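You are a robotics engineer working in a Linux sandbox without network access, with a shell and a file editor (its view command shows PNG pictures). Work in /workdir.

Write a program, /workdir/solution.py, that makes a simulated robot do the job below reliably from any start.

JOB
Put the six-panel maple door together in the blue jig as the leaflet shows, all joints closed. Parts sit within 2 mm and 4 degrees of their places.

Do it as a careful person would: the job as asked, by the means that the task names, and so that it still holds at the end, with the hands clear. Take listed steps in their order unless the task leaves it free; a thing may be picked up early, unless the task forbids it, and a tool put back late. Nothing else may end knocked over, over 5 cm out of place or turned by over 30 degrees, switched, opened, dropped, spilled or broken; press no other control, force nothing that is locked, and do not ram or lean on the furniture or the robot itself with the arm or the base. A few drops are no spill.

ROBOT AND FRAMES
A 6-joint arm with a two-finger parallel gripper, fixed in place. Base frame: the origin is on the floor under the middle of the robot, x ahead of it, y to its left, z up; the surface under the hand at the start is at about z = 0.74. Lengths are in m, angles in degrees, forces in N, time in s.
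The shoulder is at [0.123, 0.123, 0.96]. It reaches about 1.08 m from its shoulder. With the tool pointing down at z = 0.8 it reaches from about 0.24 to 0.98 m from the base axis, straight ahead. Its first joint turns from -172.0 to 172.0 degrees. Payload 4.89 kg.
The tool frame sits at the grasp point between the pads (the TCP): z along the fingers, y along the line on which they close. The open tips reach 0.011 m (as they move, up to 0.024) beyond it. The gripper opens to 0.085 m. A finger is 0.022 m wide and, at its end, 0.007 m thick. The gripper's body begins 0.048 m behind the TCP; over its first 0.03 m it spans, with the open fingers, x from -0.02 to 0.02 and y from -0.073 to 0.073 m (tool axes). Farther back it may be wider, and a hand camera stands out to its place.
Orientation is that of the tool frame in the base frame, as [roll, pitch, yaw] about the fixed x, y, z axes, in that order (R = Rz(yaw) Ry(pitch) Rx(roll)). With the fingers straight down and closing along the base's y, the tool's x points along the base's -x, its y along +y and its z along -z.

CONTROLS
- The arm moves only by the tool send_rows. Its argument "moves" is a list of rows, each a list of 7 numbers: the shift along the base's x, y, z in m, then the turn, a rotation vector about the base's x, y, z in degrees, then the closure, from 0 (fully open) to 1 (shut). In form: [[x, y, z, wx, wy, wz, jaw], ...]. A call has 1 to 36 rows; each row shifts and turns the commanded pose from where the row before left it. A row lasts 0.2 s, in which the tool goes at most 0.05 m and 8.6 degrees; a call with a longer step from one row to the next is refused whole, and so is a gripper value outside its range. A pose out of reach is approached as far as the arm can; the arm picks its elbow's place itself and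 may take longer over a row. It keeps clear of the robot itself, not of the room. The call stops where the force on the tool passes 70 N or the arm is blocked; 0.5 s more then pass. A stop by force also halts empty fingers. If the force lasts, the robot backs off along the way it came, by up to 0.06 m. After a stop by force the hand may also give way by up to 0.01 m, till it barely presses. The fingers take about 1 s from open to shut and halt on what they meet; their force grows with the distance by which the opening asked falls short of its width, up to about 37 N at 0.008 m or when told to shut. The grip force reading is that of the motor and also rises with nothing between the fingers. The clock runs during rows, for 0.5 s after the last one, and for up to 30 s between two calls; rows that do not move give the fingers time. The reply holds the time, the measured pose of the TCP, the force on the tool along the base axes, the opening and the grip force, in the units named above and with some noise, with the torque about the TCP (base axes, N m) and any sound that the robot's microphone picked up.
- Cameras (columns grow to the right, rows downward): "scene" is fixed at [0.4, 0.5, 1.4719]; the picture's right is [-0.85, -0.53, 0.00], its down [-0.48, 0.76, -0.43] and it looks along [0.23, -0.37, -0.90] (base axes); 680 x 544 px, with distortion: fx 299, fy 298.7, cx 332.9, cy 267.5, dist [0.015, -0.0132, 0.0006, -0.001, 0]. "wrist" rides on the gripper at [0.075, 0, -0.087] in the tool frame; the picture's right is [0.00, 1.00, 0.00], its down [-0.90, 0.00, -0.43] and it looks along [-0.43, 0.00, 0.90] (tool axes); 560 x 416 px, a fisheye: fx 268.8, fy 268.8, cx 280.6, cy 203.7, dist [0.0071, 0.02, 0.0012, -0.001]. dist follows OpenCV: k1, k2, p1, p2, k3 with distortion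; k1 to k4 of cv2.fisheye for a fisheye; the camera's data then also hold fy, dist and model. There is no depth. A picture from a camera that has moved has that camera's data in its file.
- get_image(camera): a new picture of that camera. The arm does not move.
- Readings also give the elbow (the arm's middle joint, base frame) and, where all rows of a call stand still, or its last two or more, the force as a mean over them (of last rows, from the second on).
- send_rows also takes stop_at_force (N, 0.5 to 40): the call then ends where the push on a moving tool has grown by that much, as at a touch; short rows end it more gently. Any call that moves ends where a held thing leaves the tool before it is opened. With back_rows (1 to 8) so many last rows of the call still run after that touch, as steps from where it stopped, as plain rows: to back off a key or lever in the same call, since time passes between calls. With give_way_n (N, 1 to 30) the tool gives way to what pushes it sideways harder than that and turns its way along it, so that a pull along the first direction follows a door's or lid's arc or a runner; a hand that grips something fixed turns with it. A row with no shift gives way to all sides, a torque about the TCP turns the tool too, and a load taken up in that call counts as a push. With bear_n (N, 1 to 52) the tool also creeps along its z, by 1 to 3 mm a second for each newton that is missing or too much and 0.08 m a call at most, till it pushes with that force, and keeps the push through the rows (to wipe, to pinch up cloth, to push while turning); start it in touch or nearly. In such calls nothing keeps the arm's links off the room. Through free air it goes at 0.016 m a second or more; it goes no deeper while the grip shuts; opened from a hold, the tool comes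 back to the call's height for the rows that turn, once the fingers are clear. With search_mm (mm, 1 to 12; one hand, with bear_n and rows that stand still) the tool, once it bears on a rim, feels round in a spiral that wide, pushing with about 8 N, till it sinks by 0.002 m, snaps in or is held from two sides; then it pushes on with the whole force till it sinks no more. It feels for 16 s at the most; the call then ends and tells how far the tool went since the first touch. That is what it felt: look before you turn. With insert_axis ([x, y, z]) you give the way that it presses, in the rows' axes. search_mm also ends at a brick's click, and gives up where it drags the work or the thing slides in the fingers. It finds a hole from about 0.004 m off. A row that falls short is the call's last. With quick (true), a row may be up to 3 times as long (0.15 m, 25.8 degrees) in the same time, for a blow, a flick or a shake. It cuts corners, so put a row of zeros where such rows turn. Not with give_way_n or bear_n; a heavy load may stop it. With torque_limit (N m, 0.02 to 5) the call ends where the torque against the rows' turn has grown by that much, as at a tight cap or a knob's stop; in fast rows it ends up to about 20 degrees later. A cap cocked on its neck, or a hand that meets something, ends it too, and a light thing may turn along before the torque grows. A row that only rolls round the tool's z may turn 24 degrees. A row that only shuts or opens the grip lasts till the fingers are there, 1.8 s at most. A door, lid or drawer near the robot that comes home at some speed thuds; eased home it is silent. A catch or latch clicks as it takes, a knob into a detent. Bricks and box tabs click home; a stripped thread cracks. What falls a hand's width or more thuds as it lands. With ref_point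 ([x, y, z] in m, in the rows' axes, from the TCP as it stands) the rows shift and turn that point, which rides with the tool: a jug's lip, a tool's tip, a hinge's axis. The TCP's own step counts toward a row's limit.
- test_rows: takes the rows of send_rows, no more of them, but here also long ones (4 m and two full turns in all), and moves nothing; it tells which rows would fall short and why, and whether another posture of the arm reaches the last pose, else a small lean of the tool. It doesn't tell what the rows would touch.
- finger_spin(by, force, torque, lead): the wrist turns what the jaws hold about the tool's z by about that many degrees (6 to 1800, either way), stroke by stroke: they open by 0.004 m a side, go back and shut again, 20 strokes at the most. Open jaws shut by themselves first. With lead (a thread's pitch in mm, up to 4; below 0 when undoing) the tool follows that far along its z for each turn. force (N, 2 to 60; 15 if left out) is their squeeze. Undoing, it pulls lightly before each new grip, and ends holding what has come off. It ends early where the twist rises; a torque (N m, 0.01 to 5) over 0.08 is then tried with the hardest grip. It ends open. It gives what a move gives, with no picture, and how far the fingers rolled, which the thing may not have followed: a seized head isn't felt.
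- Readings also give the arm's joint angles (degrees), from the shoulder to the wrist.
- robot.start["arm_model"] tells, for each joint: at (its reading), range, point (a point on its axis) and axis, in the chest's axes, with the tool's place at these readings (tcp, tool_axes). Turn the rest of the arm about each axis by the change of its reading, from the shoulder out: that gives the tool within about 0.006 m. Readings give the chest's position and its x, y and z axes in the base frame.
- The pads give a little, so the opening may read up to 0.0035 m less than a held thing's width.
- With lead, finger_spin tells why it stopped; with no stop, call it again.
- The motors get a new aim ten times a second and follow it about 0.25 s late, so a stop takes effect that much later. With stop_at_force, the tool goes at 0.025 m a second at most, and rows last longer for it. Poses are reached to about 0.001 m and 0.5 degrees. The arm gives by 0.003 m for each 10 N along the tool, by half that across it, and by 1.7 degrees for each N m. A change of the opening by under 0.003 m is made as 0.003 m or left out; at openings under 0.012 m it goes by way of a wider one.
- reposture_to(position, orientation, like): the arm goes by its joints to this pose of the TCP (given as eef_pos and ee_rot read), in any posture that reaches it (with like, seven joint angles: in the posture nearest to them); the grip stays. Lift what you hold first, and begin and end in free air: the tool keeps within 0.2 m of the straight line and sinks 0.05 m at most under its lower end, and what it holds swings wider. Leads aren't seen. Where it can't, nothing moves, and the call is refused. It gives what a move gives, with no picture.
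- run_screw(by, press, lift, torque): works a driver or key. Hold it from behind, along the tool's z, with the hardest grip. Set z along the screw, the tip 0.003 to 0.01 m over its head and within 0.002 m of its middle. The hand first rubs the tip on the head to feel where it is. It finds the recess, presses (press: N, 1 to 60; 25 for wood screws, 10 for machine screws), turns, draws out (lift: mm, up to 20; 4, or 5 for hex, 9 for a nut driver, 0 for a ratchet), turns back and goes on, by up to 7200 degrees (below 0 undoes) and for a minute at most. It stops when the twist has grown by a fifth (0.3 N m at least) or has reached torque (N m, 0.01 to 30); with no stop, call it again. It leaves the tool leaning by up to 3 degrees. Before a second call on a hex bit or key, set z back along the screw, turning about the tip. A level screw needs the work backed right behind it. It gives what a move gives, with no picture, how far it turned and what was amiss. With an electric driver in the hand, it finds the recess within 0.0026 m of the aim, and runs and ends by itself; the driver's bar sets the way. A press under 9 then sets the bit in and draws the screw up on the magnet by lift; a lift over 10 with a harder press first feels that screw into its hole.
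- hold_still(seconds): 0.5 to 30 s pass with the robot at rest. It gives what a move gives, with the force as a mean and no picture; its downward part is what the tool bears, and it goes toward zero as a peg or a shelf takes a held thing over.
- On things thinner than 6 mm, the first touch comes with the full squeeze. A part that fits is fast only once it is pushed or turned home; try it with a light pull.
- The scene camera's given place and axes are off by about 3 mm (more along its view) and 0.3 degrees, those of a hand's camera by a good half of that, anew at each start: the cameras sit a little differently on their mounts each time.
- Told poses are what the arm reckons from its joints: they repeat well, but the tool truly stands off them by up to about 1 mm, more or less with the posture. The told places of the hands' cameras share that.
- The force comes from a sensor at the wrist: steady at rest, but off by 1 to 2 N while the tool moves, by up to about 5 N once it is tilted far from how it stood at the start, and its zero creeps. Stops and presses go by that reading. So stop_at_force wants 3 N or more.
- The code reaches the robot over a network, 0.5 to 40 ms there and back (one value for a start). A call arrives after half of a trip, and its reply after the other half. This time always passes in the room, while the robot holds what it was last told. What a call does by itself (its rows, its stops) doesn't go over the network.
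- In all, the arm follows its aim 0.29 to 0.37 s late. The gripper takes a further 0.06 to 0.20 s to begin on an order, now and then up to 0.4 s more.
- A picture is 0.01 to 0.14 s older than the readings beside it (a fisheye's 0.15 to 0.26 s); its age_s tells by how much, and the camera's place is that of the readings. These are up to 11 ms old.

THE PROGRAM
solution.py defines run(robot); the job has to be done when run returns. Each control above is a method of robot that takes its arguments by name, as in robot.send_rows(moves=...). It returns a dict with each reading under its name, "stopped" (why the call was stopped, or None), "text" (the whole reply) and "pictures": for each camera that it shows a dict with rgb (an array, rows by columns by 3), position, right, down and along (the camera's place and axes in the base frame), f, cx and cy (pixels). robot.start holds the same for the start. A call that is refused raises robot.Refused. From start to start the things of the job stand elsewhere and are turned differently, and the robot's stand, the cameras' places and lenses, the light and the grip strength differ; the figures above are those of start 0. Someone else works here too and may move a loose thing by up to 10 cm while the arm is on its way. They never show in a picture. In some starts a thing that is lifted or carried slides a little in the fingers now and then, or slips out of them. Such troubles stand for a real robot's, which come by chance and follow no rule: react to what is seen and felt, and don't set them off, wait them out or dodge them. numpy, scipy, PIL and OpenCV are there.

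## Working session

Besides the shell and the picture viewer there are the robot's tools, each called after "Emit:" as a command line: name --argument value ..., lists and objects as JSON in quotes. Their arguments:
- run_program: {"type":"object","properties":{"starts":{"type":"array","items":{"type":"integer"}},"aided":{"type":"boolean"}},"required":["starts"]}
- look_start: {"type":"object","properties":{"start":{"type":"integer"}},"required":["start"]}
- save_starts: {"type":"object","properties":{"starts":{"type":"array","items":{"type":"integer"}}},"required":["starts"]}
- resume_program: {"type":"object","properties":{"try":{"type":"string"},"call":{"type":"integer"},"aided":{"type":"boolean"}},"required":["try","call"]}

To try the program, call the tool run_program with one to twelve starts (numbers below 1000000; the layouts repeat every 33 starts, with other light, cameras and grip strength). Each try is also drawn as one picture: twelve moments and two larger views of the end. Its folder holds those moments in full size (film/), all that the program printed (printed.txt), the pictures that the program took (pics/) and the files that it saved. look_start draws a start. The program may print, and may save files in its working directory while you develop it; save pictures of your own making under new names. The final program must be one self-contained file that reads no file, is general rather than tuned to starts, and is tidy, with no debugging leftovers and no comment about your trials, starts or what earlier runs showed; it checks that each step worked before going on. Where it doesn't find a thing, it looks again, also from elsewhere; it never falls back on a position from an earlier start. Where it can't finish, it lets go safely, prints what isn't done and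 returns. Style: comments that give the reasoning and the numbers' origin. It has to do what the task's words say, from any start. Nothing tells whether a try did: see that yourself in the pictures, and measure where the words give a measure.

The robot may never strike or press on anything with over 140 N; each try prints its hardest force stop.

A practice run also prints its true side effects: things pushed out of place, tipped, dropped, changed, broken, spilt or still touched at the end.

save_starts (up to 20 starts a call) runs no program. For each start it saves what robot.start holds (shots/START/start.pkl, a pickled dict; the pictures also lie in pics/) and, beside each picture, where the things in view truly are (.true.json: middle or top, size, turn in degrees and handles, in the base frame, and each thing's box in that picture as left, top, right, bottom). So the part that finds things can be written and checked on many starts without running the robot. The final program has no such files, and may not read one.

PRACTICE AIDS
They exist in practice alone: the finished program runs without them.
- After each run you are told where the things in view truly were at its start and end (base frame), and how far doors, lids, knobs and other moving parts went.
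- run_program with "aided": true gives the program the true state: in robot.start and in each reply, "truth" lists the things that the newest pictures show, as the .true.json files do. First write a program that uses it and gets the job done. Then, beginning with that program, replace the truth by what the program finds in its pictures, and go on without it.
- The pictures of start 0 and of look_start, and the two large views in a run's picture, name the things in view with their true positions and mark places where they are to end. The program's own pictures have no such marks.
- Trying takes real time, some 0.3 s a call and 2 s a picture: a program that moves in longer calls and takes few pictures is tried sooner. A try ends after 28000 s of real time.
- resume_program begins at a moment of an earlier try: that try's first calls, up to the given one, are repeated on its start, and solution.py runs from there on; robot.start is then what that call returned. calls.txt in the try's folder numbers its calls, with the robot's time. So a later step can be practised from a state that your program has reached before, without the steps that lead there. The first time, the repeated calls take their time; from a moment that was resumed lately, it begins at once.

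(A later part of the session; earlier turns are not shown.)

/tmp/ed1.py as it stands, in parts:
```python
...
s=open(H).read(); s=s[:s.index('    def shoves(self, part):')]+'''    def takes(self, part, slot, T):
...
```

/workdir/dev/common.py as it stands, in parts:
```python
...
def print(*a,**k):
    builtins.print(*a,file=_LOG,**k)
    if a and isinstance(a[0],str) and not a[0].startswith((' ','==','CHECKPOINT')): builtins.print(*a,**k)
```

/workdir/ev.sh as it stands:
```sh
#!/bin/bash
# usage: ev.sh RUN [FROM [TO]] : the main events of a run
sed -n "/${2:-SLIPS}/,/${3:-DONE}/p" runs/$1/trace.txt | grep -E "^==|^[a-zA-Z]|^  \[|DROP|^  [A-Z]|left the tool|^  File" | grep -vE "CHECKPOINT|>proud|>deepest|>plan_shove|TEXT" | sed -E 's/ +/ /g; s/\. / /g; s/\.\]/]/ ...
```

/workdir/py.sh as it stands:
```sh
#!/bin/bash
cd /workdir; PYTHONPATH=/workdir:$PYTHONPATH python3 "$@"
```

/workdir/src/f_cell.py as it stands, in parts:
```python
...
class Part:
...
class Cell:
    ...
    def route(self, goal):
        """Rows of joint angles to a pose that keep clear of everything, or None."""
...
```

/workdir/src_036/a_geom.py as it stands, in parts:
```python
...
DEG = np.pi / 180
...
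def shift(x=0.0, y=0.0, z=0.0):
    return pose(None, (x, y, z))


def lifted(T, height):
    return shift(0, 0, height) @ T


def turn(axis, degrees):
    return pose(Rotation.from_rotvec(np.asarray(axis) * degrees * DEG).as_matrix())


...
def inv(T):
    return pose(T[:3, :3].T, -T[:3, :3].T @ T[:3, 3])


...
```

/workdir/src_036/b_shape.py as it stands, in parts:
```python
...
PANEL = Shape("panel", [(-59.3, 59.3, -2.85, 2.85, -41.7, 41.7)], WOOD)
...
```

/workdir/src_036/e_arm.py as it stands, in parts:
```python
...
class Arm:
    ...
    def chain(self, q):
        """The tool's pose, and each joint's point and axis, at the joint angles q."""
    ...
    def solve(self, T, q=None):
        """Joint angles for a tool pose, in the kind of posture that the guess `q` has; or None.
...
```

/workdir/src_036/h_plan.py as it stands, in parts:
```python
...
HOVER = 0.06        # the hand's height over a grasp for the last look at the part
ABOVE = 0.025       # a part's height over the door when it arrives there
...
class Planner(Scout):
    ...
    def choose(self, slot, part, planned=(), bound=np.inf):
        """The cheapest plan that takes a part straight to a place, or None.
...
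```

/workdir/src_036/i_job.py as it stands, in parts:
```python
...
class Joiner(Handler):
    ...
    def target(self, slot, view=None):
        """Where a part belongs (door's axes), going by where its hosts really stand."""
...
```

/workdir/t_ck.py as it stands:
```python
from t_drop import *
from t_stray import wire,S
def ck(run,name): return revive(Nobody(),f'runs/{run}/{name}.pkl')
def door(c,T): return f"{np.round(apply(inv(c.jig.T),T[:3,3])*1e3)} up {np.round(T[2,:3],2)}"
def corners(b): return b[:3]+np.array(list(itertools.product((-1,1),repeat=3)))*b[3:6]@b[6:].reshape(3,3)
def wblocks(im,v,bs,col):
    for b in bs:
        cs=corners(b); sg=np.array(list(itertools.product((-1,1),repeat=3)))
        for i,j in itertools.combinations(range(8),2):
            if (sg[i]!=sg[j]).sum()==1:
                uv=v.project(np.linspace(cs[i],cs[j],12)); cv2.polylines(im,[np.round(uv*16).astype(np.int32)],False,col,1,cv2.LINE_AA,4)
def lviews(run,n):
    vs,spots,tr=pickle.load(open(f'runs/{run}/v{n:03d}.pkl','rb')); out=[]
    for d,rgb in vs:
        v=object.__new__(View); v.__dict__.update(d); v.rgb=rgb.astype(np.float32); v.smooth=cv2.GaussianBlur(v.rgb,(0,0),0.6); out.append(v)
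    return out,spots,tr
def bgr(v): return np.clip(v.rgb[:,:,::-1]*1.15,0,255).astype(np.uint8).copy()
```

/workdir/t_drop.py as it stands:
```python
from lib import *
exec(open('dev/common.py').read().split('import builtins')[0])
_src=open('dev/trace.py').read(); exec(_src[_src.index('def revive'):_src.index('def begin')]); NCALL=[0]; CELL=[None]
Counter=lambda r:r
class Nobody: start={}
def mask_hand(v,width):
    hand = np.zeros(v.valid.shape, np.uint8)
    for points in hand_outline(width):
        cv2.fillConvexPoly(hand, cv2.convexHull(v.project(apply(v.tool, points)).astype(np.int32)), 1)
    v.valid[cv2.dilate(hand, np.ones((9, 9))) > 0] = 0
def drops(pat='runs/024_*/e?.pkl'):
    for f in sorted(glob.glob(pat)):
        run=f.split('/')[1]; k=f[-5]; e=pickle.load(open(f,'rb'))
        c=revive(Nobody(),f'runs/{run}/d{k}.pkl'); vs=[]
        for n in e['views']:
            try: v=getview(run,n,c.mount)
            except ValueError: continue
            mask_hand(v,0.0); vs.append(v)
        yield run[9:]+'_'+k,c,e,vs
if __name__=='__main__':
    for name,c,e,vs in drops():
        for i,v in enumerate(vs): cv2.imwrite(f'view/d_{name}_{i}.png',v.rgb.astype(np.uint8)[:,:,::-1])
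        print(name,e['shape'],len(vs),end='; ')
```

```bash
cd /workdir && cat ev3.sh && grep -v "TRUTH\|  fit \|OFF" runs/037_start274/trace.txt | grep -n "slipped\|^==\|LOCATE\|>pick\|>set_down\|>shove\|plan_shove (\|>forget\|trying\|TEXT\|search_door" | cut -c1-230 | head -120
```

```text
#!/bin/bash
# compact events: only finds, picks of strays, shoves and troubles
./ev.sh "$@" | grep -E "^==|LOCATE|<plan_shove|DROP|>pick|>set_down|^[a-zA-Z]" | grep -vE "cost [0-3]\.. open (37|63|2.|1.) |has slipped" | sed -E 's/^== ([0-9]+).*/=\1/; s/LOCATE \[[^]]*\] ([0-9]) views at \[[^]]*\] ->/L\1/; s/ err \[(-?[01](\.[0-9])? ?)+\] tilt [0-9]+//; s/ [0-9]+s$//; s/<plan_shove/SHOVE/; s/array//; s/[(),'"'"']//g; s/ tool z/ z/; s/-0([] ])/0\1/g; s/^ //' | tr '\n' '@' | sed -E 's/@=/ =/g; s/@(\[[0-9]+\] )(SHOVE|>pick|>set_down)/ \2/g' | tr '@' '\n'
4:== 0 lower stile
5:  [28] >pick stile [-23.  94.  22.] up [ 0. -0.  1.] cost 0.0 open 37 tool z [-0. -0. -1.] y [-0.11 -0.99  0.  ]
13:   [39] TEXT clock: 79.4 | eef_pos: [0.6463, 0.2271, 0.843] | ee_rot: [-179.8, -0.3, 83.3] | ft_force: [-0.2, -0.2, -0.6] | torque: [0.03, 0.01, 0.0] | gripper_width: 0.0 | finger_force: 27.6 | joint angles: [8.7, 29.3, 0.0, 99
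14:the part has slipped out of the fingers; trying again
16:  [40] >forget stile [-23.  94.  83.] up [-0.    0.01  1.  ]
18:  [41] >search_door [-23.  94.  83.]
20:  [52] LOCATE ['stile'] 5 views at [-31.  99.  49.] -> stile [-23.  94.  22.] up [0. 0. 1.] level err [-0.3  0.4 -0. ] tilt 0 48s
21:  [52] >pick stile [-23.  94.  22.] up [0. 0. 1.] cost 0.0 open 37 tool z [-0. -0. -1.] y [-0.12 -0.99  0.  ]
74:== 1 right end rail
79:  [81] >pick end rail [458. -25.   9.] up [ 0. -1.  0.] cost 2.4 open 52 tool z [ 0.6   0.01 -0.8 ] y [ 0.01 -1.    0.  ]
147:== 2 middle rail
148:  [111] >pick middle rail [442.  56.   9.] up [0. 1. 0.] cost 0.4 open 59 tool z [ 0.71 -0.03 -0.71] y [-0.04 -1.    0.  ]
214:== 3 middle rail
215:  [141] >pick middle rail [429. 130.   9.] up [0. 1. 0.] cost 0.1 open 63 tool z [ 0.7  -0.07 -0.71] y [-0.1  -0.99  0.  ]
336:== 4 left end rail
337:  [190] >pick end rail [379. 215.   9.] up [ 0. -1.  0.] cost 1.7 open 63 tool z [-0.34  0.04 -0.94] y [ 0.12  0.99 -0.  ]
345:   [199] TEXT clock: 378.8 | eef_pos: [0.5586, 0.6211, 0.8534] | ee_rot: [-168.9, -9.8, -108.3] | ft_force: [-0.8, 1.3, 0.1] | torque: [-0.18, -0.1, -0.01] | gripper_width: 0.0211 | finger_force: 1.1 | joint angles: [45.9, 52.
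346:the part has slipped out of the fingers; trying again
348:  [200] >forget end rail [353. 183.  94.] up [ 0.19 -0.97  0.17]
350:  [201] >search_door [353. 183.  94.]
352:  [212] LOCATE ['rail'] 5 views at [371. 211.  52.] -> rail [378. 203.   9.] up [-0.  1.  0.] level err [ 0.2  0.6 -0. ] tilt 90 26s
355:  [214] >pick end rail [378. 203.   9.] up [ 0. -1.  0.] cost 1.7 open 63 tool z [-0.34  0.03 -0.94] y [ 0.08  1.   -0.  ]
422:== 5 lower panel
423:  [246] >pick panel [-409.   -4.   50.] up [0. 0. 1.] cost 1.8 open 24 tool z [-0. -0. -1.] y [-0.05 -1.    0.  ]
493:== 6 lower panel
494:  [279] >pick panel [-408.   36.   50.] up [0. 0. 1.] cost 1.7 open 24 tool z [-0. -0. -1.] y [-0.05 -1.    0.  ]
563:== 7 lower panel
564:  [311] >pick panel [-406.   76.   50.] up [0. 0. 1.] cost 1.8 open 24 tool z [-0. -0. -1.] y [-0.05 -1.    0.  ]
634:== 8 muntin
635:  [342] >pick muntin [-287. -227.   15.] up [0. 0. 1.] cost 1.1 open 37 tool z [-0. -0. -1.] y [ 0.98  0.21 -0.  ]
718:== 9 muntin
719:  [388] >pick muntin [-536.  -70.   15.] up [0. 0. 1.] cost 0.9 open 37 tool z [-0. -0. -1.] y [-0.86 -0.52  0.  ]
811:== 10 muntin
812:  [443] >pick muntin [-561.  159.   15.] up [0. 0. 1.] cost 0.9 open 37 tool z [-0. -0. -1.] y [ 0.72 -0.7  -0.  ]
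897:== 11 upper panel
898:  [490] >pick panel [-404.  116.   50.] up [0. 0. 1.] cost 0.0 open 24 tool z [-0. -0. -1.] y [-0.05 -1.    0.  ]
973:== 12 upper panel
974:  [526] >pick panel [-402.  156.   50.] up [0. 0. 1.] cost 0.0 open 24 tool z [-0. -0. -1.] y [-0.05 -1.    0.  ]
983:   [535] TEXT clock: 991.0 | eef_pos: [0.5836, -0.1505, 0.8902] | ee_rot: [179.7, -0.1, 86.5] | ft_force: [-0.5, 0.9, -1.6] | mean force: [-0.94, 0.97, -1.08] | torque: [-0.13, -0.05, 0.02] | gripper_width: 0.0 | finger_force:
984:the part has slipped out of the fingers; trying again
986:  [536] >forget panel [-402.  156.  111.] up [ 0. -0.  1.]
988:  [537] >search_door [-402.  156.  111.]
990:  [548] LOCATE ['panel'] 5 views at [-400.  151.   51.] -> panel [-400.  156.   50.] up [0. 0. 1.] level err [-0.2 -0.2 -0.8] tilt 0 16s
991:  [548] >pick panel [-400.  156.   50.] up [0. 0. 1.] cost 0.0 open 24 tool z [-0. -0. -1.] y [-0.06 -1.    0.  ]
1067:== 13 upper panel
1068:  [584] >pick panel [-400.  196.   50.] up [0. 0. 1.] cost 0.0 open 24 tool z [-0. -0. -1.] y [-0.05 -1.    0.  ]
1077:   [593] TEXT clock: 1108.0 | eef_pos: [0.7092, 0.3799, 1.1288] | ee_rot: [-180.0, 0.4, 91.0] | ft_force: [-0.4, 0.3, -1.5] | torque: [-0.03, -0.05, 0.03] | gripper_width: 0.0 | finger_force: 28.8 | joint angles: [20.2, 36.9,
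1078:the part has slipped out of the fingers; trying again
1080:  [594] >forget panel [129.  31. 349.] up [-0. -0.  1.]
1082:  [595] >search_door [129.  31. 349.]
1083:   [596] withdraw<search_door<search<pu err [-0.3 -0.   0.1] F [ 0.1 -0.3 -1.6] Tq [0.07 0.   0.01] w 0.0  
1085:  [602] LOCATE ['panel'] 3 views at [129.   0. 219.] -> None 15s
1087:  [610] LOCATE ['panel'] 4 views at [332.  22.  36.] -> panel [318.  38.  49.] up [-0.12 -0.01  0.99]  err [ 0.4 -0.3 -0.9] tilt 173 13s
1088:  [610] >pick panel [318.  38.  49.] up [-0.12 -0.01  0.99] cost 0.0 open 24 tool z [-0.12 -0.01 -0.99] y [-0.01 -1.    0.01]
1096:   [619] TEXT clock: 1189.5 | eef_pos: [0.69, 0.5433, 1.0023] | ee_rot: [-179.8, 6.2, 89.7] | ft_force: [0.0, 0.0, -1.2] | torque: [0.0, 0.03, 0.01] | gripper_width: 0.0 | finger_force: 28.6 | joint angles: [33.0, 55.6, 0.0, 
1097:the part has slipped out of the fingers; trying again
1099:  [620] >forget panel [289.  50. 222.] up [-0.11  0.    0.99]
1101:  [621] >search_door [289.  50. 222.]
1102:   [622] withdraw<search_door<search<pu err [-0.5  0.1 -0.3] F [-0.3  0.1 -1.2] Tq [-0.01 -0.03  0.02] w 0.0  
1104:  [628] LOCATE ['panel'] 3 views at [289.   0. 156.] -> None 14s
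1106:  [636] LOCATE ['panel'] 4 views at [235. 117.  47.] -> panel [223.  95.   3.] up [ 0.  1. -0.] level err [-0.1  0.2 -0.7] tilt 90 12s
1109:  [636] >shove panel [223.  95.   3.] up [ 0.  1. -0.]
1111:  [636] <plan_shove ('[223.  95.  30.] up [ 0.  0. -1.]', array([73., 17., -0.]), True) 3s
1117:  [642] >forget panel [223.  95.   3.] up [ 0.  1. -0.]
1118:  [642] >search_door [223.  95.   3.]
1120:  [655] LOCATE ['panel'] 5 views at [284. 120.  51.] -> panel [295. 112.   3.] up [-0.  1.  0.] level err [ 0.4  0.5 -0.7] tilt 90 15s
1121:  [655] >pick panel [295. 112.   3.] up [-0.  1.  0.] cost 7.8 open 85 tool z [-0. -0. -1.] y [ 0.03  1.   -0.  ]
1133:   [669] TEXT clock: 1338.5 | eef_pos: [0.5606, 0.4519, 0.9511] | ee_rot: [156.6, 6.8, -120.5] | ft_force: [-0.4, 0.5, -1.7] | torque: [-0.04, 0.05, 0.03] | gripper_width: 0.0547 | finger_force: 1.3 | joint angles: [22.4, 29.
1134:the part has slipped out of the fingers; trying again
1136:  [670] >forget panel [204. 183. 202.] up [ 0.12  0.91 -0.4 ]
1138:  [671] >search_door [204. 183. 202.]
1140:  [680] LOCATE ['panel'] 4 views at [659.  90.  28.] -> None 14s
1142:  [693] LOCATE ['panel'] 5 views at [-659.    3.   41.] -> None 17s
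1144:  [702] LOCATE ['panel'] 5 views at [-657.  162.   44.] -> None 16s
1146:  [711] LOCATE ['panel'] 5 views at [-656.  242.   43.] -> None 17s
1148:  [723] LOCATE ['panel'] 5 views at [-657.  -75.   44.] -> None 19s
1150:  [736] LOCATE ['panel'] 4 views at [663. 149.  41.] -> None 14s
1152:  [736] LOCATE ['panel'] 1 views at [926. 112.  29.] -> None 0s
1154:  [743] LOCATE ['panel'] 4 views at [869. 280.  33.] -> None 13s
1156:  [747] LOCATE ['panel'] 2 views at [788.  52.  27.] -> None 8s
1158:  [754] LOCATE ['panel'] 4 views at [646.   2.  33.] -> None 15s
1160:  [761] LOCATE ['panel'] 4 views at [649. 210.  31.] -> None 15s
1162:  [770] LOCATE ['panel'] 4 views at [-644. -160.   29.] -> None 13s
1164:  [782] LOCATE ['panel'] 5 views at [-27. 258.  30.] -> None 16s
1166:  [798] LOCATE ['panel'] 5 views at [-367.  282.   31.] -> None 17s
1168:  [810] LOCATE ['panel'] 4 views at [ 188. -242.   49.] -> None 17s
1170:  [819] LOCATE ['panel'] 5 views at [ 46. 357.  28.] -> None 17s
1172:  [830] LOCATE ['panel'] 4 views at [-0. 30. 60.] -> None 11s
1174:  [839] LOCATE ['panel'] 4 views at [-145.   30.   60.] -> None 9s
1176:  [849] LOCATE ['panel'] 4 views at [145.  30.  60.] -> None 13s
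1177:no panel is to be seen; trying again
1178:  [849] >search_door [204. 183. 202.]
1180:  [859] LOCATE ['panel'] 4 views at [659.  86.  28.] -> None 15s
1182:  [872] LOCATE ['panel'] 5 views at [-659.    5.   40.] -> None 18s
1184:  [883] LOCATE ['panel'] 5 views at [-657.  164.   44.] -> None 17s
1186:  [893] LOCATE ['panel'] 5 views at [-656.  245.   43.] -> None 16s
1188:  [907] LOCATE ['panel'] 5 views at [-661.  -69.   46.] -> None 18s
1190:  [913] LOCATE ['panel'] 1 views at [908. 106.  29.] -> None 0s
1192:  [915] LOCATE ['panel'] 2 views at [863. 229.  32.] -> None 7s
1194:  [920] LOCATE ['panel'] 2 views at [830.  61.  28.] -> None 8s
1196:  [926] LOCATE ['panel'] 4 views at [648.   9.  36.] -> None 14s
1198:  [932] LOCATE ['panel'] 4 views at [650. 228.  35.] -> None 11s
1200:  [938] LOCATE ['panel'] 4 views at [761. 337.  28.] -> None 14s
1202:  [949] LOCATE ['panel'] 4 views at [-643. -155.   29.] -> None 13s
1204:  [961] LOCATE ['panel'] 5 views at [-27. 258.  30.] -> None 10s
1206:  [977] LOCATE ['panel'] 5 views at [-367.  283.   31.] -> None 17s
1208:  [994] LOCATE ['panel'] 5 views at [ 53. 357.  28.] -> None 16s
1210:  [1002] LOCATE ['panel'] 4 views at [ 188. -241.   49.] -> None 15s
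1212:  [1011] LOCATE ['panel'] 5 views at [ 95. 270.  32.] -> None 12s
1214:  [1021] LOCATE ['panel'] 4 views at [-0. 30. 60.] -> None 11s
1216:  [1029] LOCATE ['panel'] 4 views at [-145.   30.   60.] -> None 9s
1218:  [1037] LOCATE ['panel'] 4 views at [145.  30.  60.] -> None 13s
1219:no panel is to be seen; trying again
1220:  [1037] >search_door [204. 183. 202.]
1222:  [1048] LOCATE ['panel'] 4 views at [647.  95.  29.] -> None 14s
1224:  [1056] LOCATE ['panel'] 4 views at [701.  56.  26.] -> None 14s
1226:  [1068] LOCATE ['panel'] 5 views at [-663.   42.   44.] -> None 19s
1228:  [1077] LOCATE ['panel'] 5 views at [-661.  228.   45.] -> None 15s
1230:  [1089] LOCATE ['panel'] 5 views at [-662.  -63.   46.] -> None 16s
1232:  [1096] LOCATE ['panel'] 1 views at [906.  66.  29.] -> None 0s
```

```bash
cd /workdir && grep -v "TRUTH\|  fit \|OFF" runs/037_start274/trace.txt | sed -n 1119,1137p | cut -c1-260; cat > t_rt2.py <<'EOF'
from t_ck import *
c=ck('037_start274','l655')
p=Part(PANEL,c.jig.T@shift(.295,.112,.003)@turn(Z,-2)@turn(X,90),True,True); c.parts.append(p); c.unsure=[]
slot=[s for s in itertools.chain(*c.steps) if not s.part][0]
plan=c.choose(slot,p); print(plan.cost,slot.name)
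arm=c.arm; T=lifted(p.T@plan.grip,HOVER); arm.T=arm.aim=T; arm.q=arm.solve(T); arm.width=0.082
c.held,c.hold=p,inv(plan.grip)
aside=shift(0,0.022+p.shape.half[1],0)
goal=lifted(c.target(slot)@aside@plan.attitude,slot.catches[0]+ABOVE)@inv(c.hold)
rows=c.route(goal); print(len(rows))
for q in rows[::2]:
    T=arm.chain(q)[0]; print(door(c,T@c.hold),np.round(q/DEG))
EOF
./py.sh t_rt2.py
```

```text
CHECKPOINT l655 call 655 clock 1295.1
  [655] LOCATE ['panel'] 5 views at [284. 120.  51.] -> panel [295. 112.   3.] up [-0.  1.  0.] level err [ 0.4  0.5 -0.7] tilt 90 15s
  [655] >pick panel [295. 112.   3.] up [-0.  1.  0.] cost 7.8 open 85 tool z [-0. -0. -1.] y [ 0.03  1.   -0.  ]
   [656] pick<put_in<keep_at err [-0.5 -0.1  0.6] F [ 2.1 -1.1 -2.8] Tq [-0.01  0.3  -0.09] w 84.7  
   [659] fit rest_fit<confirm<verify<pick panel [-0.08 -0.8  -0.18][-0.    0.01 -0.  ] sup 1.00 n 98 sc 0.96
   [660] pick<put_in<keep_at err [-0.5  1.1 -0.8] F [ 0.7 -0.5 -1.7] Tq [0.06 0.09 0.06] w 84.7  
   [661] fit rest_fit<confirm<verify<pick panel [-0.25 -0.28  0.12][-0.    0.03  0.02] sup 0.95 n 96 sc 0.89
   [662] straddle<pick<put_in err [-0.3  1.  -0.4] F [ 0.6 -0.  -1.2] Tq [0.01 0.14 0.05] w 84.7  
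   [663] straddle<pick<put_in err [-0.   0.5  1.8] F [-0.2  0.8  0.4] Tq [-0.03 -0.    0.04] w 84.7 stopped in row 16: the force on the tool changed by as much as was asked; the commanded pose now lies on the row's line, as far along as the tool got 
   [664] straddle<pick err [-0.   0.5 -0.7] F [0.1 0.1 0.1] Tq [0.02 0.03 0.06] w 84.7  
   [665] straddle<pick err [-0.2  0.3 -0.7] F [ 0.1 -0.6 -0.9] Tq [0.11 0.02 0.04] w 84.7  
   [666] straddle<pick err [0.4 0.5 0.5] F [-0.  -0.1 -1.9] Tq [0.02 0.   0.05] w 84.7  
   [667] pick<put_in<keep_at err [0.3 0.4 0.9] F [ 0.  0. -0.] Tq [0.09 0.22 0.08] w 83.5  
   [668] carry<pick<put_in<keep_at err [0.2 0.2 0.9] part [294.9 114.7  62.7] F [ 0.1 -0.2 -2.1] Tq [0.02 0.06 0.04] w 83.5  
   [669] TEXT clock: 1338.5 | eef_pos: [0.5606, 0.4519, 0.9511] | ee_rot: [156.6, 6.8, -120.5] | ft_force: [-0.4, 0.5, -1.7] | torque: [-0.04, 0.05, 0.03] | gripper_width: 0.0547 | finger_force: 1.3 | joint angles: [22.4, 29.3, 0.0, 82.0, 101.8, 67.5, -40.4] |
the part has slipped out of the fingers; trying again
   [670] put_back<keep_at<go_on<f err [-0.2 -0.   0. ] part [204.2 182.8 202.1] F [ 0.5 -0.  -1.9] Tq [0.13 0.03 0.07] w 0.0  
  [670] >forget panel [204. 183. 202.] up [ 0.12  0.91 -0.4 ]
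   [671] withdraw<put_back<keep_at<go_o err [-0.4 -0.  -0.1] F [ 0.4  0.1 -2.7] Tq [ 0.12 -0.03  0.04] w 0.0  
7.8249999999999975 upper panel
65
[289. 118.  72.] up [ 0.  1. -0.] [ 34.  48.  69. 117.  90. 126.]
[253. 155. 123.] up [ 0.  1. -0.] [ 33.  39.  78. 117.  90. 125.]
[218. 192. 174.] up [ 0.  1. -0.] [ 32.  29.  86. 115.  90. 124.]
[212. 198. 183.] up [ 0.  1. -0.] [ 32.  28.  87. 114.  90. 124.]
[211. 197. 184.] up [ 0.02  1.   -0.03] [ 31.  28.  86. 113.  88. 123.]
[210. 195. 187.] up [ 0.05  1.   -0.07] [ 30.  28.  85. 111.  85. 120.]
[209. 191. 190.] up [ 0.11  0.99 -0.12] [ 28.  28.  84. 109.  81. 115.]
[207. 187. 195.] up [ 0.19  0.96 -0.18] [ 26.  29.  83. 106.  76. 110.]
[205. 182. 200.] up [ 0.3   0.93 -0.23] [ 23.  30.  82. 102.  69. 103.]
[203. 176. 206.] up [ 0.43  0.86 -0.25] [ 20.  30.  81. 100.  62.  96.]
[201. 169. 213.] up [ 0.58  0.78 -0.24] [17. 31. 82. 97. 54. 88.]
[198. 162. 220.] up [ 0.72  0.67 -0.19] [14. 31. 84. 95. 45. 78.]
[195. 154. 228.] up [ 0.84  0.53 -0.1 ] [11. 31. 87. 94. 35. 69.]
[192. 145. 237.] up [0.93 0.38 0.02] [ 8. 31. 91. 94. 25. 58.]
[188. 137. 245.] up [0.96 0.22 0.16] [ 6. 31. 95. 94. 15. 48.]
[185. 128. 254.] up [0.96 0.05 0.28] [ 5. 31. 99. 94.  4. 37.]
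[182. 119. 264.] up [ 0.92 -0.09  0.38] [  5.  31. 103.  93.  -7.  26.]
[178. 110. 273.] up [ 0.86 -0.22  0.46] [  5.  31. 107.  92. -18.  14.]
[175. 101. 282.] up [ 0.8  -0.31  0.51] [  7.  31. 110.  90. -29.   3.]
[171.  92. 291.] up [ 0.76 -0.36  0.54] [  9.  30. 112.  86. -40.  -8.]
[168.  83. 300.] up [ 0.72 -0.39  0.58] [ 11.  28. 113.  81. -51. -19.]
[165.  74. 308.] up [ 0.69 -0.38  0.62] [ 14.  27. 113.  75. -61. -29.]
[162.  66. 317.] up [ 0.65 -0.34  0.68] [ 17.  25. 112.  67. -71. -39.]
[159.  59. 324.] up [ 0.59 -0.29  0.75] [ 20.  23. 109.  60. -80. -49.]
[156.  52. 331.] up [ 0.52 -0.24  0.82] [ 22.  22. 106.  52. -89. -58.]
[154.  45. 338.] up [ 0.43 -0.18  0.89] [ 24.  22. 103.  45. -97. -65.]
[151.  39. 344.] up [ 0.33 -0.12  0.94] [  26.   22.   99.   38. -104.  -73.]
[150.  35. 349.] up [ 0.23 -0.08  0.97] [  28.   23.   95.   33. -109.  -78.]
[148.  31. 352.] up [ 0.14 -0.04  0.99] [  29.   24.   91.   28. -114.  -83.]
[147.  28. 355.] up [ 0.06 -0.02  1.  ] [  30.   25.   89.   25. -118.  -87.]
[146.  26. 357.] up [ 0.02 -0.    1.  ] [  31.   26.   87.   22. -120.  -89.]
[146.  25. 358.] up [0. 0. 1.] [  31.   26.   86.   22. -121.  -90.]
[146.  25. 308.] up [0. 0. 1.] [  31.   29.   90.   28. -121.  -90.]
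```

View /workdir/runs/037_start274/film.png

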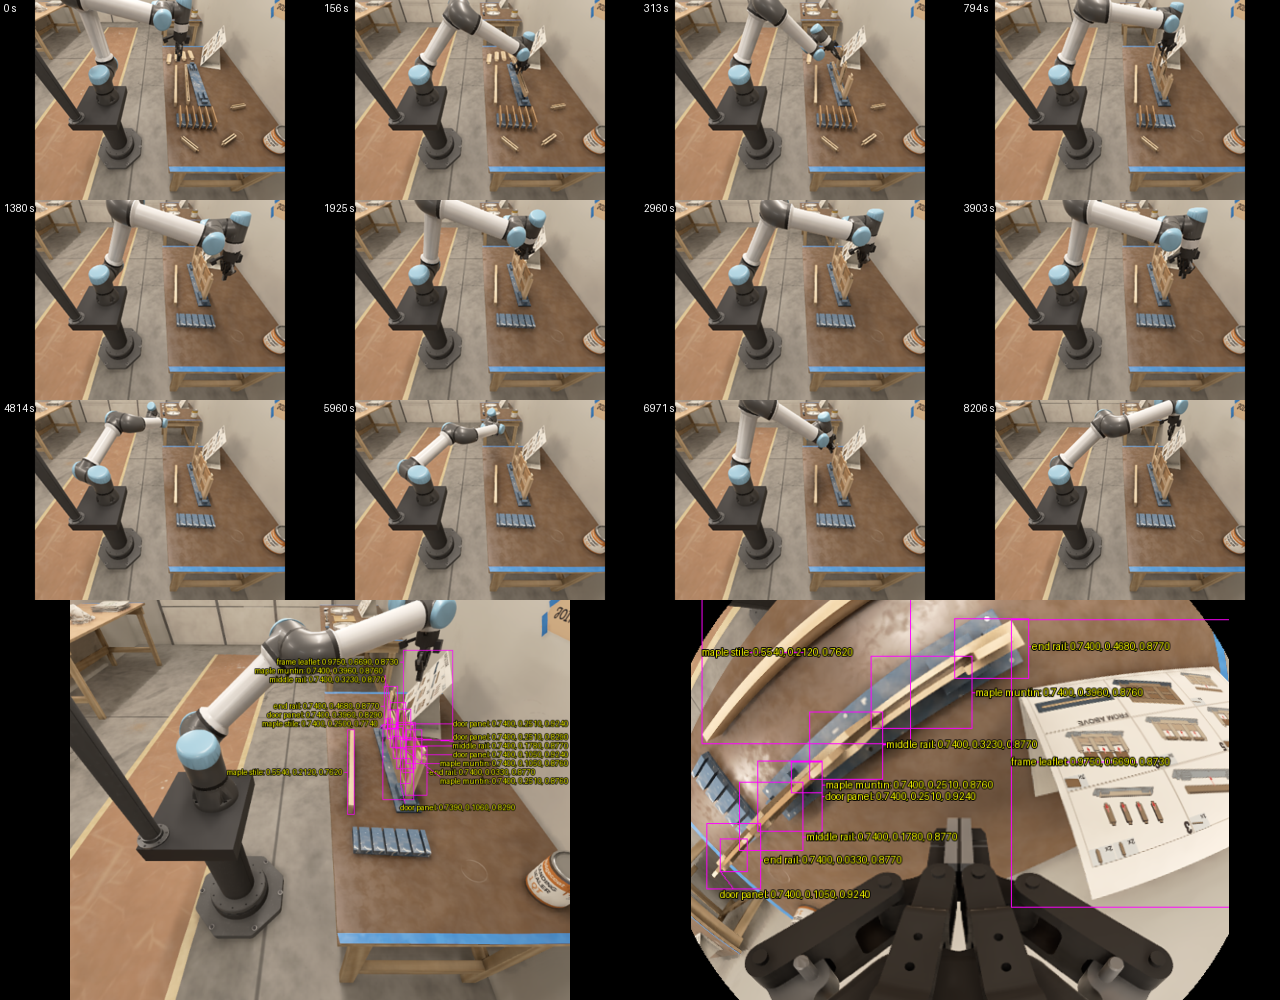

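```bash
cd /workdir && cp -r src src_037 && python3 build.py && cat /tmp/unused.py | head -30; python3 /tmp/unused.py; awk 'length>120{print FILENAME": "FNR}' solution.py; python3 -m pyflakes solution.py 2>&1 | head; grep -n "truth\|open(\|pickle\|print(" solution.py; cat src/a_geom.py src/b_shape.py src/c_view.py
```

```text
2226 lines
import ast,re,collections
src=open('/workdir/solution.py').read(); t=ast.parse(src)
names=collections.Counter(re.findall(r'[A-Za-z_]\w*',src))
for n in ast.walk(t):
    if isinstance(n,(ast.FunctionDef,ast.ClassDef)) and names[n.name]<2: print('unused def',n.name)
    if isinstance(n,ast.FunctionDef):
        used={x.id for x in ast.walk(n) if isinstance(x,ast.Name) and isinstance(x.ctx,ast.Load)}
        for a in n.args.args:
            if a.arg not in used and a.arg!='self': print('unused arg',n.name,a.arg)
        for x in ast.walk(n):
            if isinstance(x,ast.Name) and isinstance(x.ctx,ast.Store) and x.id not in used and x.id!='_': print('unused local',n.name,x.id)
loads=collections.Counter(x.attr for x in ast.walk(t) if isinstance(x,ast.Attribute) and isinstance(x.ctx,ast.Load))
for a in {x.attr for x in ast.walk(t) if isinstance(x,ast.Attribute) and isinstance(x.ctx,ast.Store)}:
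    if not loads[a]: print('attr never read',a)
for n in t.body:
    if isinstance(n,ast.Assign):
        for x in ast.walk(n):
            if isinstance(x,ast.Name) and isinstance(x.ctx,ast.Store) and names[x.id]<2: print('unused global',x.id)
python3.13: No module named pyflakes
2194:                print(f"{trouble}; trying again")
2222:        print("The door is together, and each part was seen to be home.")
2225:        print(f"Given up: {trouble}. Not done: {', '.join(left)}.")
import contextlib
import functools
import itertools

import cv2
import numpy as np
from scipy.ndimage import maximum_filter
from scipy.spatial.transform import Rotation

MM = 0.001
DEG = np.pi / 180
X, Y, Z = np.eye(3)


# ---------------------------------------------------------------- poses (4 x 4 matrices)

def pose(rot=None, at=(0, 0, 0)):
    T = np.eye(4)
    if rot is not None:
        T[:3, :3] = rot
    T[:3, 3] = at
    return T


def shift(x=0.0, y=0.0, z=0.0):
    return pose(None, (x, y, z))


def lifted(T, height):
    return shift(0, 0, height) @ T


def turn(axis, degrees):
    return pose(Rotation.from_rotvec(np.asarray(axis) * degrees * DEG).as_matrix())


def motion(v):
    """The pose for six numbers: a shift (m) and a rotation vector (rad)."""
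    return pose(Rotation.from_rotvec(v[3:6]).as_matrix(), v[:3])


def numbers(T):
    """The inverse of motion()."""
    return np.r_[T[:3, 3], Rotation.from_matrix(T[:3, :3]).as_rotvec()]


def inv(T):
    return pose(T[:3, :3].T, -T[:3, :3].T @ T[:3, 3])


def apply(T, points):
    return np.asarray(points) @ T[:3, :3].T + T[:3, 3]


def unit(v):
    return v / np.maximum(np.linalg.norm(v, axis=-1, keepdims=True), 1e-12)


def heading(v):
    return np.arctan2(v[1], v[0]) / DEG


def spread(x, y, z, rx, ry, rz):
    """Six standard deviations, given in mm and degrees."""
    return np.array([x * MM, y * MM, z * MM, rx * DEG, ry * DEG, rz * DEG])


def span(half, step):
    n = int(round(half / step))
    return np.arange(-n, n + 1) * step


def between(A, B, share):
    """The pose a share of the way from A to B: a straight shift and an even turn."""
    step = Rotation.from_matrix(B[:3, :3] @ A[:3, :3].T).as_rotvec()
    return pose(Rotation.from_rotvec(step * share).as_matrix() @ A[:3, :3],
                A[:3, 3] + share * (B[:3, 3] - A[:3, 3]))


def apart(A, B):
    """The distance (m) and the angle (degrees) between two poses."""
    v = numbers(inv(A) @ B)
    return np.linalg.norm(v[:3]), np.linalg.norm(v[3:]) / DEG


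def pointing_down(yaw, tilt=0.0):
    """The hand with its camera toward `yaw`; `tilt` swings the fingers toward the camera's side."""
    return turn(Z, yaw) @ turn(Y, -tilt) @ turn(X, 180)


def blocks(boxes, T):
    """Boxes ((low, high) on each axis) standing at T, as rows of centre, half sizes and axes."""
    boxes = np.asarray(boxes, float).reshape(-1, 3, 2)
    return np.c_[apply(T, boxes.mean(2)), np.ptp(boxes, axis=2) / 2, np.tile(T[:3, :3].T.ravel(), (len(boxes), 1))]


def clearance(a, b, enough=0.05):
    """The least gap between two sets of blocks, by their separating axes; below zero if they cut."""
    reach = np.linalg.norm(a[:, 3:6], axis=1)[:, None] + enough
    local = np.einsum("bij,abj->abi", b[:, 6:].reshape(-1, 3, 3), a[:, None, :3] - b[:, :3])
    i, j = np.nonzero(np.linalg.norm(np.maximum(np.abs(local) - b[:, 3:6], 0), axis=2) < reach)
    if not len(i):
        return enough
    a, b = a[i], b[j]
    A, B = a[:, 6:].reshape(-1, 3, 3), b[:, 6:].reshape(-1, 3, 3)
    axes = np.concatenate([A, B, unit(np.cross(A[:, :, None], B[:, None]).reshape(-1, 9, 3) + 1e-9)], 1)
    gap = (np.abs(axes @ (a[:, :3] - b[:, :3])[..., None])
           - np.abs(axes @ A.transpose(0, 2, 1)) @ a[:, 3:6, None]
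           - np.abs(axes @ B.transpose(0, 2, 1)) @ b[:, 3:6, None])
    return min(enough, gap.max(1).min())


# ---------------------------------------------------------------- shapes

class Shape:
    """A solid made of boxes (x0, x1, y0, y1, z0, z1, in mm) with points along its outer edges.

    Each point has the direction of its edge and the normals of the two faces that meet there.
    """

    def __init__(self, name, boxes, colour, hull=None, step=4.0):
        self.name, self.kind, self.colour = name, name.split()[-1], colour
        boxes = np.sort(np.array(boxes, float).reshape(-1, 3, 2), axis=2)
        self.boxes = boxes * MM
        self.half = np.abs(self.boxes).max(axis=(0, 2))
        self.length = np.eye(3)[self.half.argmax()]
        # Fewer boxes round it, to keep clear of.
        self.hull = np.sort(np.reshape(hull, (-1, 3, 2)), axis=2) * MM if hull else np.c_[-self.half, self.half][None]
        cuts = [np.unique(boxes[:, a]) for a in range(3)]
        full = np.zeros([len(c) + 1 for c in cuts], bool)       # cells, with an empty border
        for box in boxes:
            full[tuple(slice(*(np.searchsorted(cuts[a], box[a]) + 1)) for a in range(3))] = True
        self.edges = []
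        for a in range(3):
            b, c = (a + 1) % 3, (a + 2) % 3
            cells = full.transpose(a, b, c)
            for j, k in itertools.product(range(len(cuts[b])), range(len(cuts[c]))):
                four = cells[:, j:j + 2, k:k + 2].reshape(-1, 4)
                corner = np.where(four.sum(1) == 1, four.argmax(1), -1)
                for which, run in itertools.groupby(range(len(corner)), corner.__getitem__):
                    if which >= 0:
                        run = list(run)
                        ends = np.zeros((2, 3))
                        ends[:, a] = cuts[a][run[0] - 1], cuts[a][run[-1]]
                        ends[:, b], ends[:, c] = cuts[b][j], cuts[c][k]
                        self.edges.append((ends, np.eye(3)[b] * (1 - 2 * (which // 2)),
                                           np.eye(3)[c] * (1 - 2 * (which % 2))))
        rows = []
        for index, (ends, n1, n2) in enumerate(self.edges):
            length = np.linalg.norm(ends[1] - ends[0])
            if length < 1:
                continue
            # Short edges get more than their share: they alone fix a long part lengthwise.
            count = int(max(2, min(length / 2.0, 6), length / step))
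            margin = min(1.5, length / 3) / length
            for t in np.linspace(margin, 1 - margin, count):
                rows.append(np.r_[(ends[0] + t * (ends[1] - ends[0])) * MM,
                                  (ends[1] - ends[0]) / length, n1, n2, index])
        rows = np.array(rows)
        self.points, self.along, self.n1, self.n2 = (rows[:, i:i + 3] for i in (0, 3, 6, 9))
        self.edge = rows[:, 12].astype(int)

    def skin(self):
        """Points spread over the hull, and for each its outward normal times its share of the area."""
        size = np.ptp(self.hull, axis=2)
        step, points, normals = np.sqrt(2 * (size * np.roll(size, 1, 1)).sum() / 160), [], []
        for box, axis, side in itertools.product(self.hull, range(3), (0, 1)):
            counts = np.where(np.arange(3) == axis, 1, np.ceil(np.ptp(box, axis=1) / step)).astype(int)
            ticks = [np.linspace(*ends, 2 * n + 1)[1::2] for ends, n in zip(box, counts)]
            face = np.array(list(itertools.product(*ticks)))
            face[:, axis] = box[axis, side]
            inside = (np.abs(face[:, None] - self.hull.mean(2)) < size / 2 - 1e-6).all(2).any(1)
            area = np.prod(np.delete(np.ptp(box, axis=1), axis)) / len(face)
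            points += list(face[~inside])
            normals += [np.eye(3)[axis] * (2 * side - 1) * area] * (~inside).sum()
        return np.array(points), np.array(normals)

    def offset(self, A, B):
        """The most by which the edges stand apart at two poses."""
        return np.abs(apply(A, self.points) - apply(B, self.points)).max()

    def hides(self, T, eye, points):
        """Which of the points (base frame) this solid, standing at T, hides from the eye."""
        back = inv(T)
        start = apply(back, eye)
        ray = apply(back, points) - start
        ray = np.where(np.abs(ray) < 1e-9, 1e-9, ray)
        t = (self.boxes[None] - start[None, None, :, None]) / ray[:, None, :, None]
        enter, leave = t.min(3).max(2), t.max(3).min(2)
        limit = 1 - 0.3 * MM / np.linalg.norm(ray, axis=1, keepdims=True)
        return ((enter < leave) & (enter < limit) & (leave > 0)).any(1)


def both(*boxes, axis):
    """The boxes and their mirror images along an axis."""
    sign = np.ones(6)
    sign[2 * axis:2 * axis + 2] = -1
    return [np.array(b) * s for b in boxes for s in (np.ones(6), sign)]


# Weights on red, green and blue that make a material stand out from the brown bench and its
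# grey highlights.
WOOD = np.array([0.6, 0.7, -0.85], np.float32)
BLUE = np.array([-0.55, 0.25, 0.85], np.float32)

# The parts' sizes, fitted to close pictures from many sides. Every part has its thickness along y.
# Grooves are 6.4 wide and 10 deep, tenons and panels 5.8 thick, so a joint has 0.3 mm of play a side.
STILE = Shape("stile", both((-240, 240, 3.2, 9.5, -22.5, 22.5), axis=1)
              + both((230.3, 240, -3.2, 3.2, -22.5, 22.5), (85.3, 204.7, -3.2, 3.2, -22.5, 12.5), axis=0)
              + [(-59.7, 59.7, -3.2, 3.2, -22.5, 12.5), (-240, 240, -3.2, 3.2, -22.5, -2.5)], WOOD)
RAIL_BOXES = (both((-22.5, 22.5, 3.2, 9.5, -80, 80), axis=1)
              + both((-12.4, 12.4, -2.9, 2.9, 80, 104), axis=2) + [(-12.5, 12.5, -3.2, 3.2, -80, 80)])
RAIL_HULL = [(-22.5, 22.5, -9.5, 9.5, -80, 80), (-12.4, 12.4, -2.9, 2.9, -104, 104)]
MIDDLE_RAIL = Shape("middle rail", RAIL_BOXES, WOOD, RAIL_HULL)
END_RAIL = Shape("end rail", RAIL_BOXES + [(-22.5, -12.5, -3.2, 3.2, -80, 80)], WOOD, RAIL_HULL)    # groove at +x
MUNTIN = Shape("muntin", both((-49.6, 49.6, 3.2, 9.5, -15, 15), axis=1)
               + [(-49.6, 49.6, -3.2, 3.2, -5.7, 5.7), (-59.3, 59.3, -2.9, 2.9, -5.7, 5.7)], WOOD,
               [(-49.6, 49.6, -9.5, 9.5, -15, 15), (-59.3, 59.3, -2.9, 2.9, -5.7, 5.7)])
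PANEL = Shape("panel", [(-59.3, 59.3, -2.85, 2.85, -41.7, 41.7)], WOOD)
# The jig's origin is on the bench under its middle: a plate, two pairs of cheeks and two end stops.
# The figures are those of its bevelled edges as they show in pictures.
JIG_BOXES = ([(-274.7, 274.7, -44.5, 44.5, 0, 11.1)]
             + both(*both((155.3, 224.8, 10.1, 28.7, 11.1, 37.4), axis=1),
                    (240.9, 261.8, -19.7, 19.7, 11.1, 37.4), axis=0))
JIG = Shape("jig", JIG_BOXES, BLUE, JIG_BOXES)


def finger_tip(width):
    """How far the finger tips reach past the TCP: they swing on links 57 mm long."""
    return 0.024 - 0.057 * (1 - np.sqrt(1 - (max(width / 2 - 0.006, 0) / 0.057) ** 2))


def hand_boxes(width):
    """The gripper in the tool frame at an opening, measured in pictures of it."""
    w, tip = max(width, 0.0) / 2 / MM, finger_tip(width) / MM
    boxes = (both((-11, 11, w, w + 7.5, tip - 38, tip), (-8, 8, w, w + 14, tip - 45, tip - 7),
                 (-19.5, 19.5, min(w, 12), w + 30, tip - 60, tip - 38), axis=1)
            + [(-19.5, 19.5, -64 - w / 4, 64 + w / 4, -105, min(tip - 60, -48)),     # knuckles
               (-38, 38, -38, 38, -200, -105),                                        # body
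               (-55, -35, -26, 26, -120, -81),                                        # box on its back
               (35, 70, -6, 6, -130, -98), (64, 99, -13, 13, -119, -86)])             # camera
    return np.reshape(boxes, (-1, 3, 2)) * MM


def hand_outline(width):
    """Sets of points (tool frame) whose hulls cover the gripper in the wrist camera's picture."""
    w, tip = max(width, 0.0) / 2 / MM, finger_tip(width) / MM
    pad = [(11, w, tip), (11, w + 8, tip), (11, w, tip - 38), (8, w + 15, tip - 8), (8, w + 24, tip - 40)]
    inner = [(19.5, w + 2, tip - 43), (19.5, w + 10, tip - 35), (19.5, w + 20, tip - 40),
             (19.5, 6, -85), (19.5, 24, -85)]
    outer = [(10, w + 10, tip - 45), (10, w + 28, tip - 27), (10, w + 38, tip - 35),
             (10, 62 + w / 3, -78), (10, 30, -90)]
    palm = [(18, 0, -53), (18, 25, -53), (18, 45, -62), (30, 45, -90), (30, 0, -90)]
    sets = []
    for corners, side in itertools.product((pad, inner, outer, palm), (-1, 1)):
        points = np.vstack([np.array(corners) * [x, side, 1] for x in (-1, 1)]) * MM
        sets.append(np.vstack([(points[:, None] * t + points * (1 - t)).reshape(-1, 3) for t in (0.25, 0.5)]))
    return sets


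# ---------------------------------------------------------------- pictures

class View:
    """One picture of the wrist's fisheye camera. `told` is the camera's pose as the robot gives it."""

    def __init__(self, picture):
        self.rgb = np.asarray(picture["rgb"], np.float32)
        u, _, vt = np.linalg.svd(np.stack([picture[k] for k in ("right", "down", "along")], 1))
        self.told = pose(u @ vt, picture["position"])
        self.T = self.told
        self.f = np.array([picture["f"], picture["fy"]])
        self.centre = np.array([picture["cx"], picture["cy"]])
        self.dist = np.asarray(picture["dist"], float)
        self.smooth = cv2.GaussianBlur(self.rgb, (0, 0), 0.6)
        self.valid = np.ones(self.rgb.shape[:2], np.uint8)
        self.valid[:3] = self.valid[-3:] = self.valid[:, :3] = self.valid[:, -3:] = 0
        v, u = np.indices(self.valid.shape)
        # The lens's image circle ends about 1.07 focal lengths from the centre.
        self.valid[np.hypot(u - self.centre[0], v - self.centre[1]) > 1.04 * self.f[0]] = 0

    @property
    def eye(self):
        return self.T[:3, 3]

    def middle(self, height):
        """Where the middle of the picture's unhidden part meets a height."""
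        ray = (self.T @ turn(X, 12))[:3, 2]
        return (self.eye + ray * (height - self.eye[2]) / min(ray[2], -0.5))[:2]

    def project(self, points):
        c, k = (points - self.eye) @ self.T[:3, :3], self.dist
        r = np.maximum(np.hypot(c[..., 0], c[..., 1]), 1e-9)
        t = np.minimum(np.arctan2(r, c[..., 2]), 1.5)
        t2 = t * t
        bent = t * (1 + t2 * (k[0] + t2 * (k[1] + t2 * (k[2] + t2 * k[3]))))
        return c[..., :2] * (bent / r)[..., None] * self.f + self.centre

    def rays(self):
        """The direction of every second pixel."""
        v, u = np.indices(self.valid.shape)[:, ::2, ::2]
        flat, t = (np.dstack([u, v]) - self.centre) / self.f, np.linspace(0, 1.4, 200)
        angle = np.interp(np.linalg.norm(flat, axis=2), t * np.polyval(np.r_[self.dist[::-1], 1], t * t), t)
        return np.dstack([unit(flat) * np.sin(angle)[..., None], np.cos(angle)]) @ self.T[:3, :3].T

    def shows(self, uv):
        return sample(self.valid, uv, cv2.INTER_NEAREST) > 0


def sample(image, uv, mode=cv2.INTER_LINEAR):
    """The image's values at pixel places of any array shape; zero outside."""
    flat = np.asarray(uv, np.float32).reshape(-1, 2)
    padded = np.zeros((len(flat) // 1000 * 1000 + 1000, 2), np.float32)   # remap limits a side's length
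    padded[:len(flat)] = flat
    out = cv2.remap(image, padded.reshape(-1, 1000, 2), None, mode)
    return out.reshape((-1,) + image.shape[2:])[:len(flat)].reshape(uv.shape[:-1] + image.shape[2:])
```

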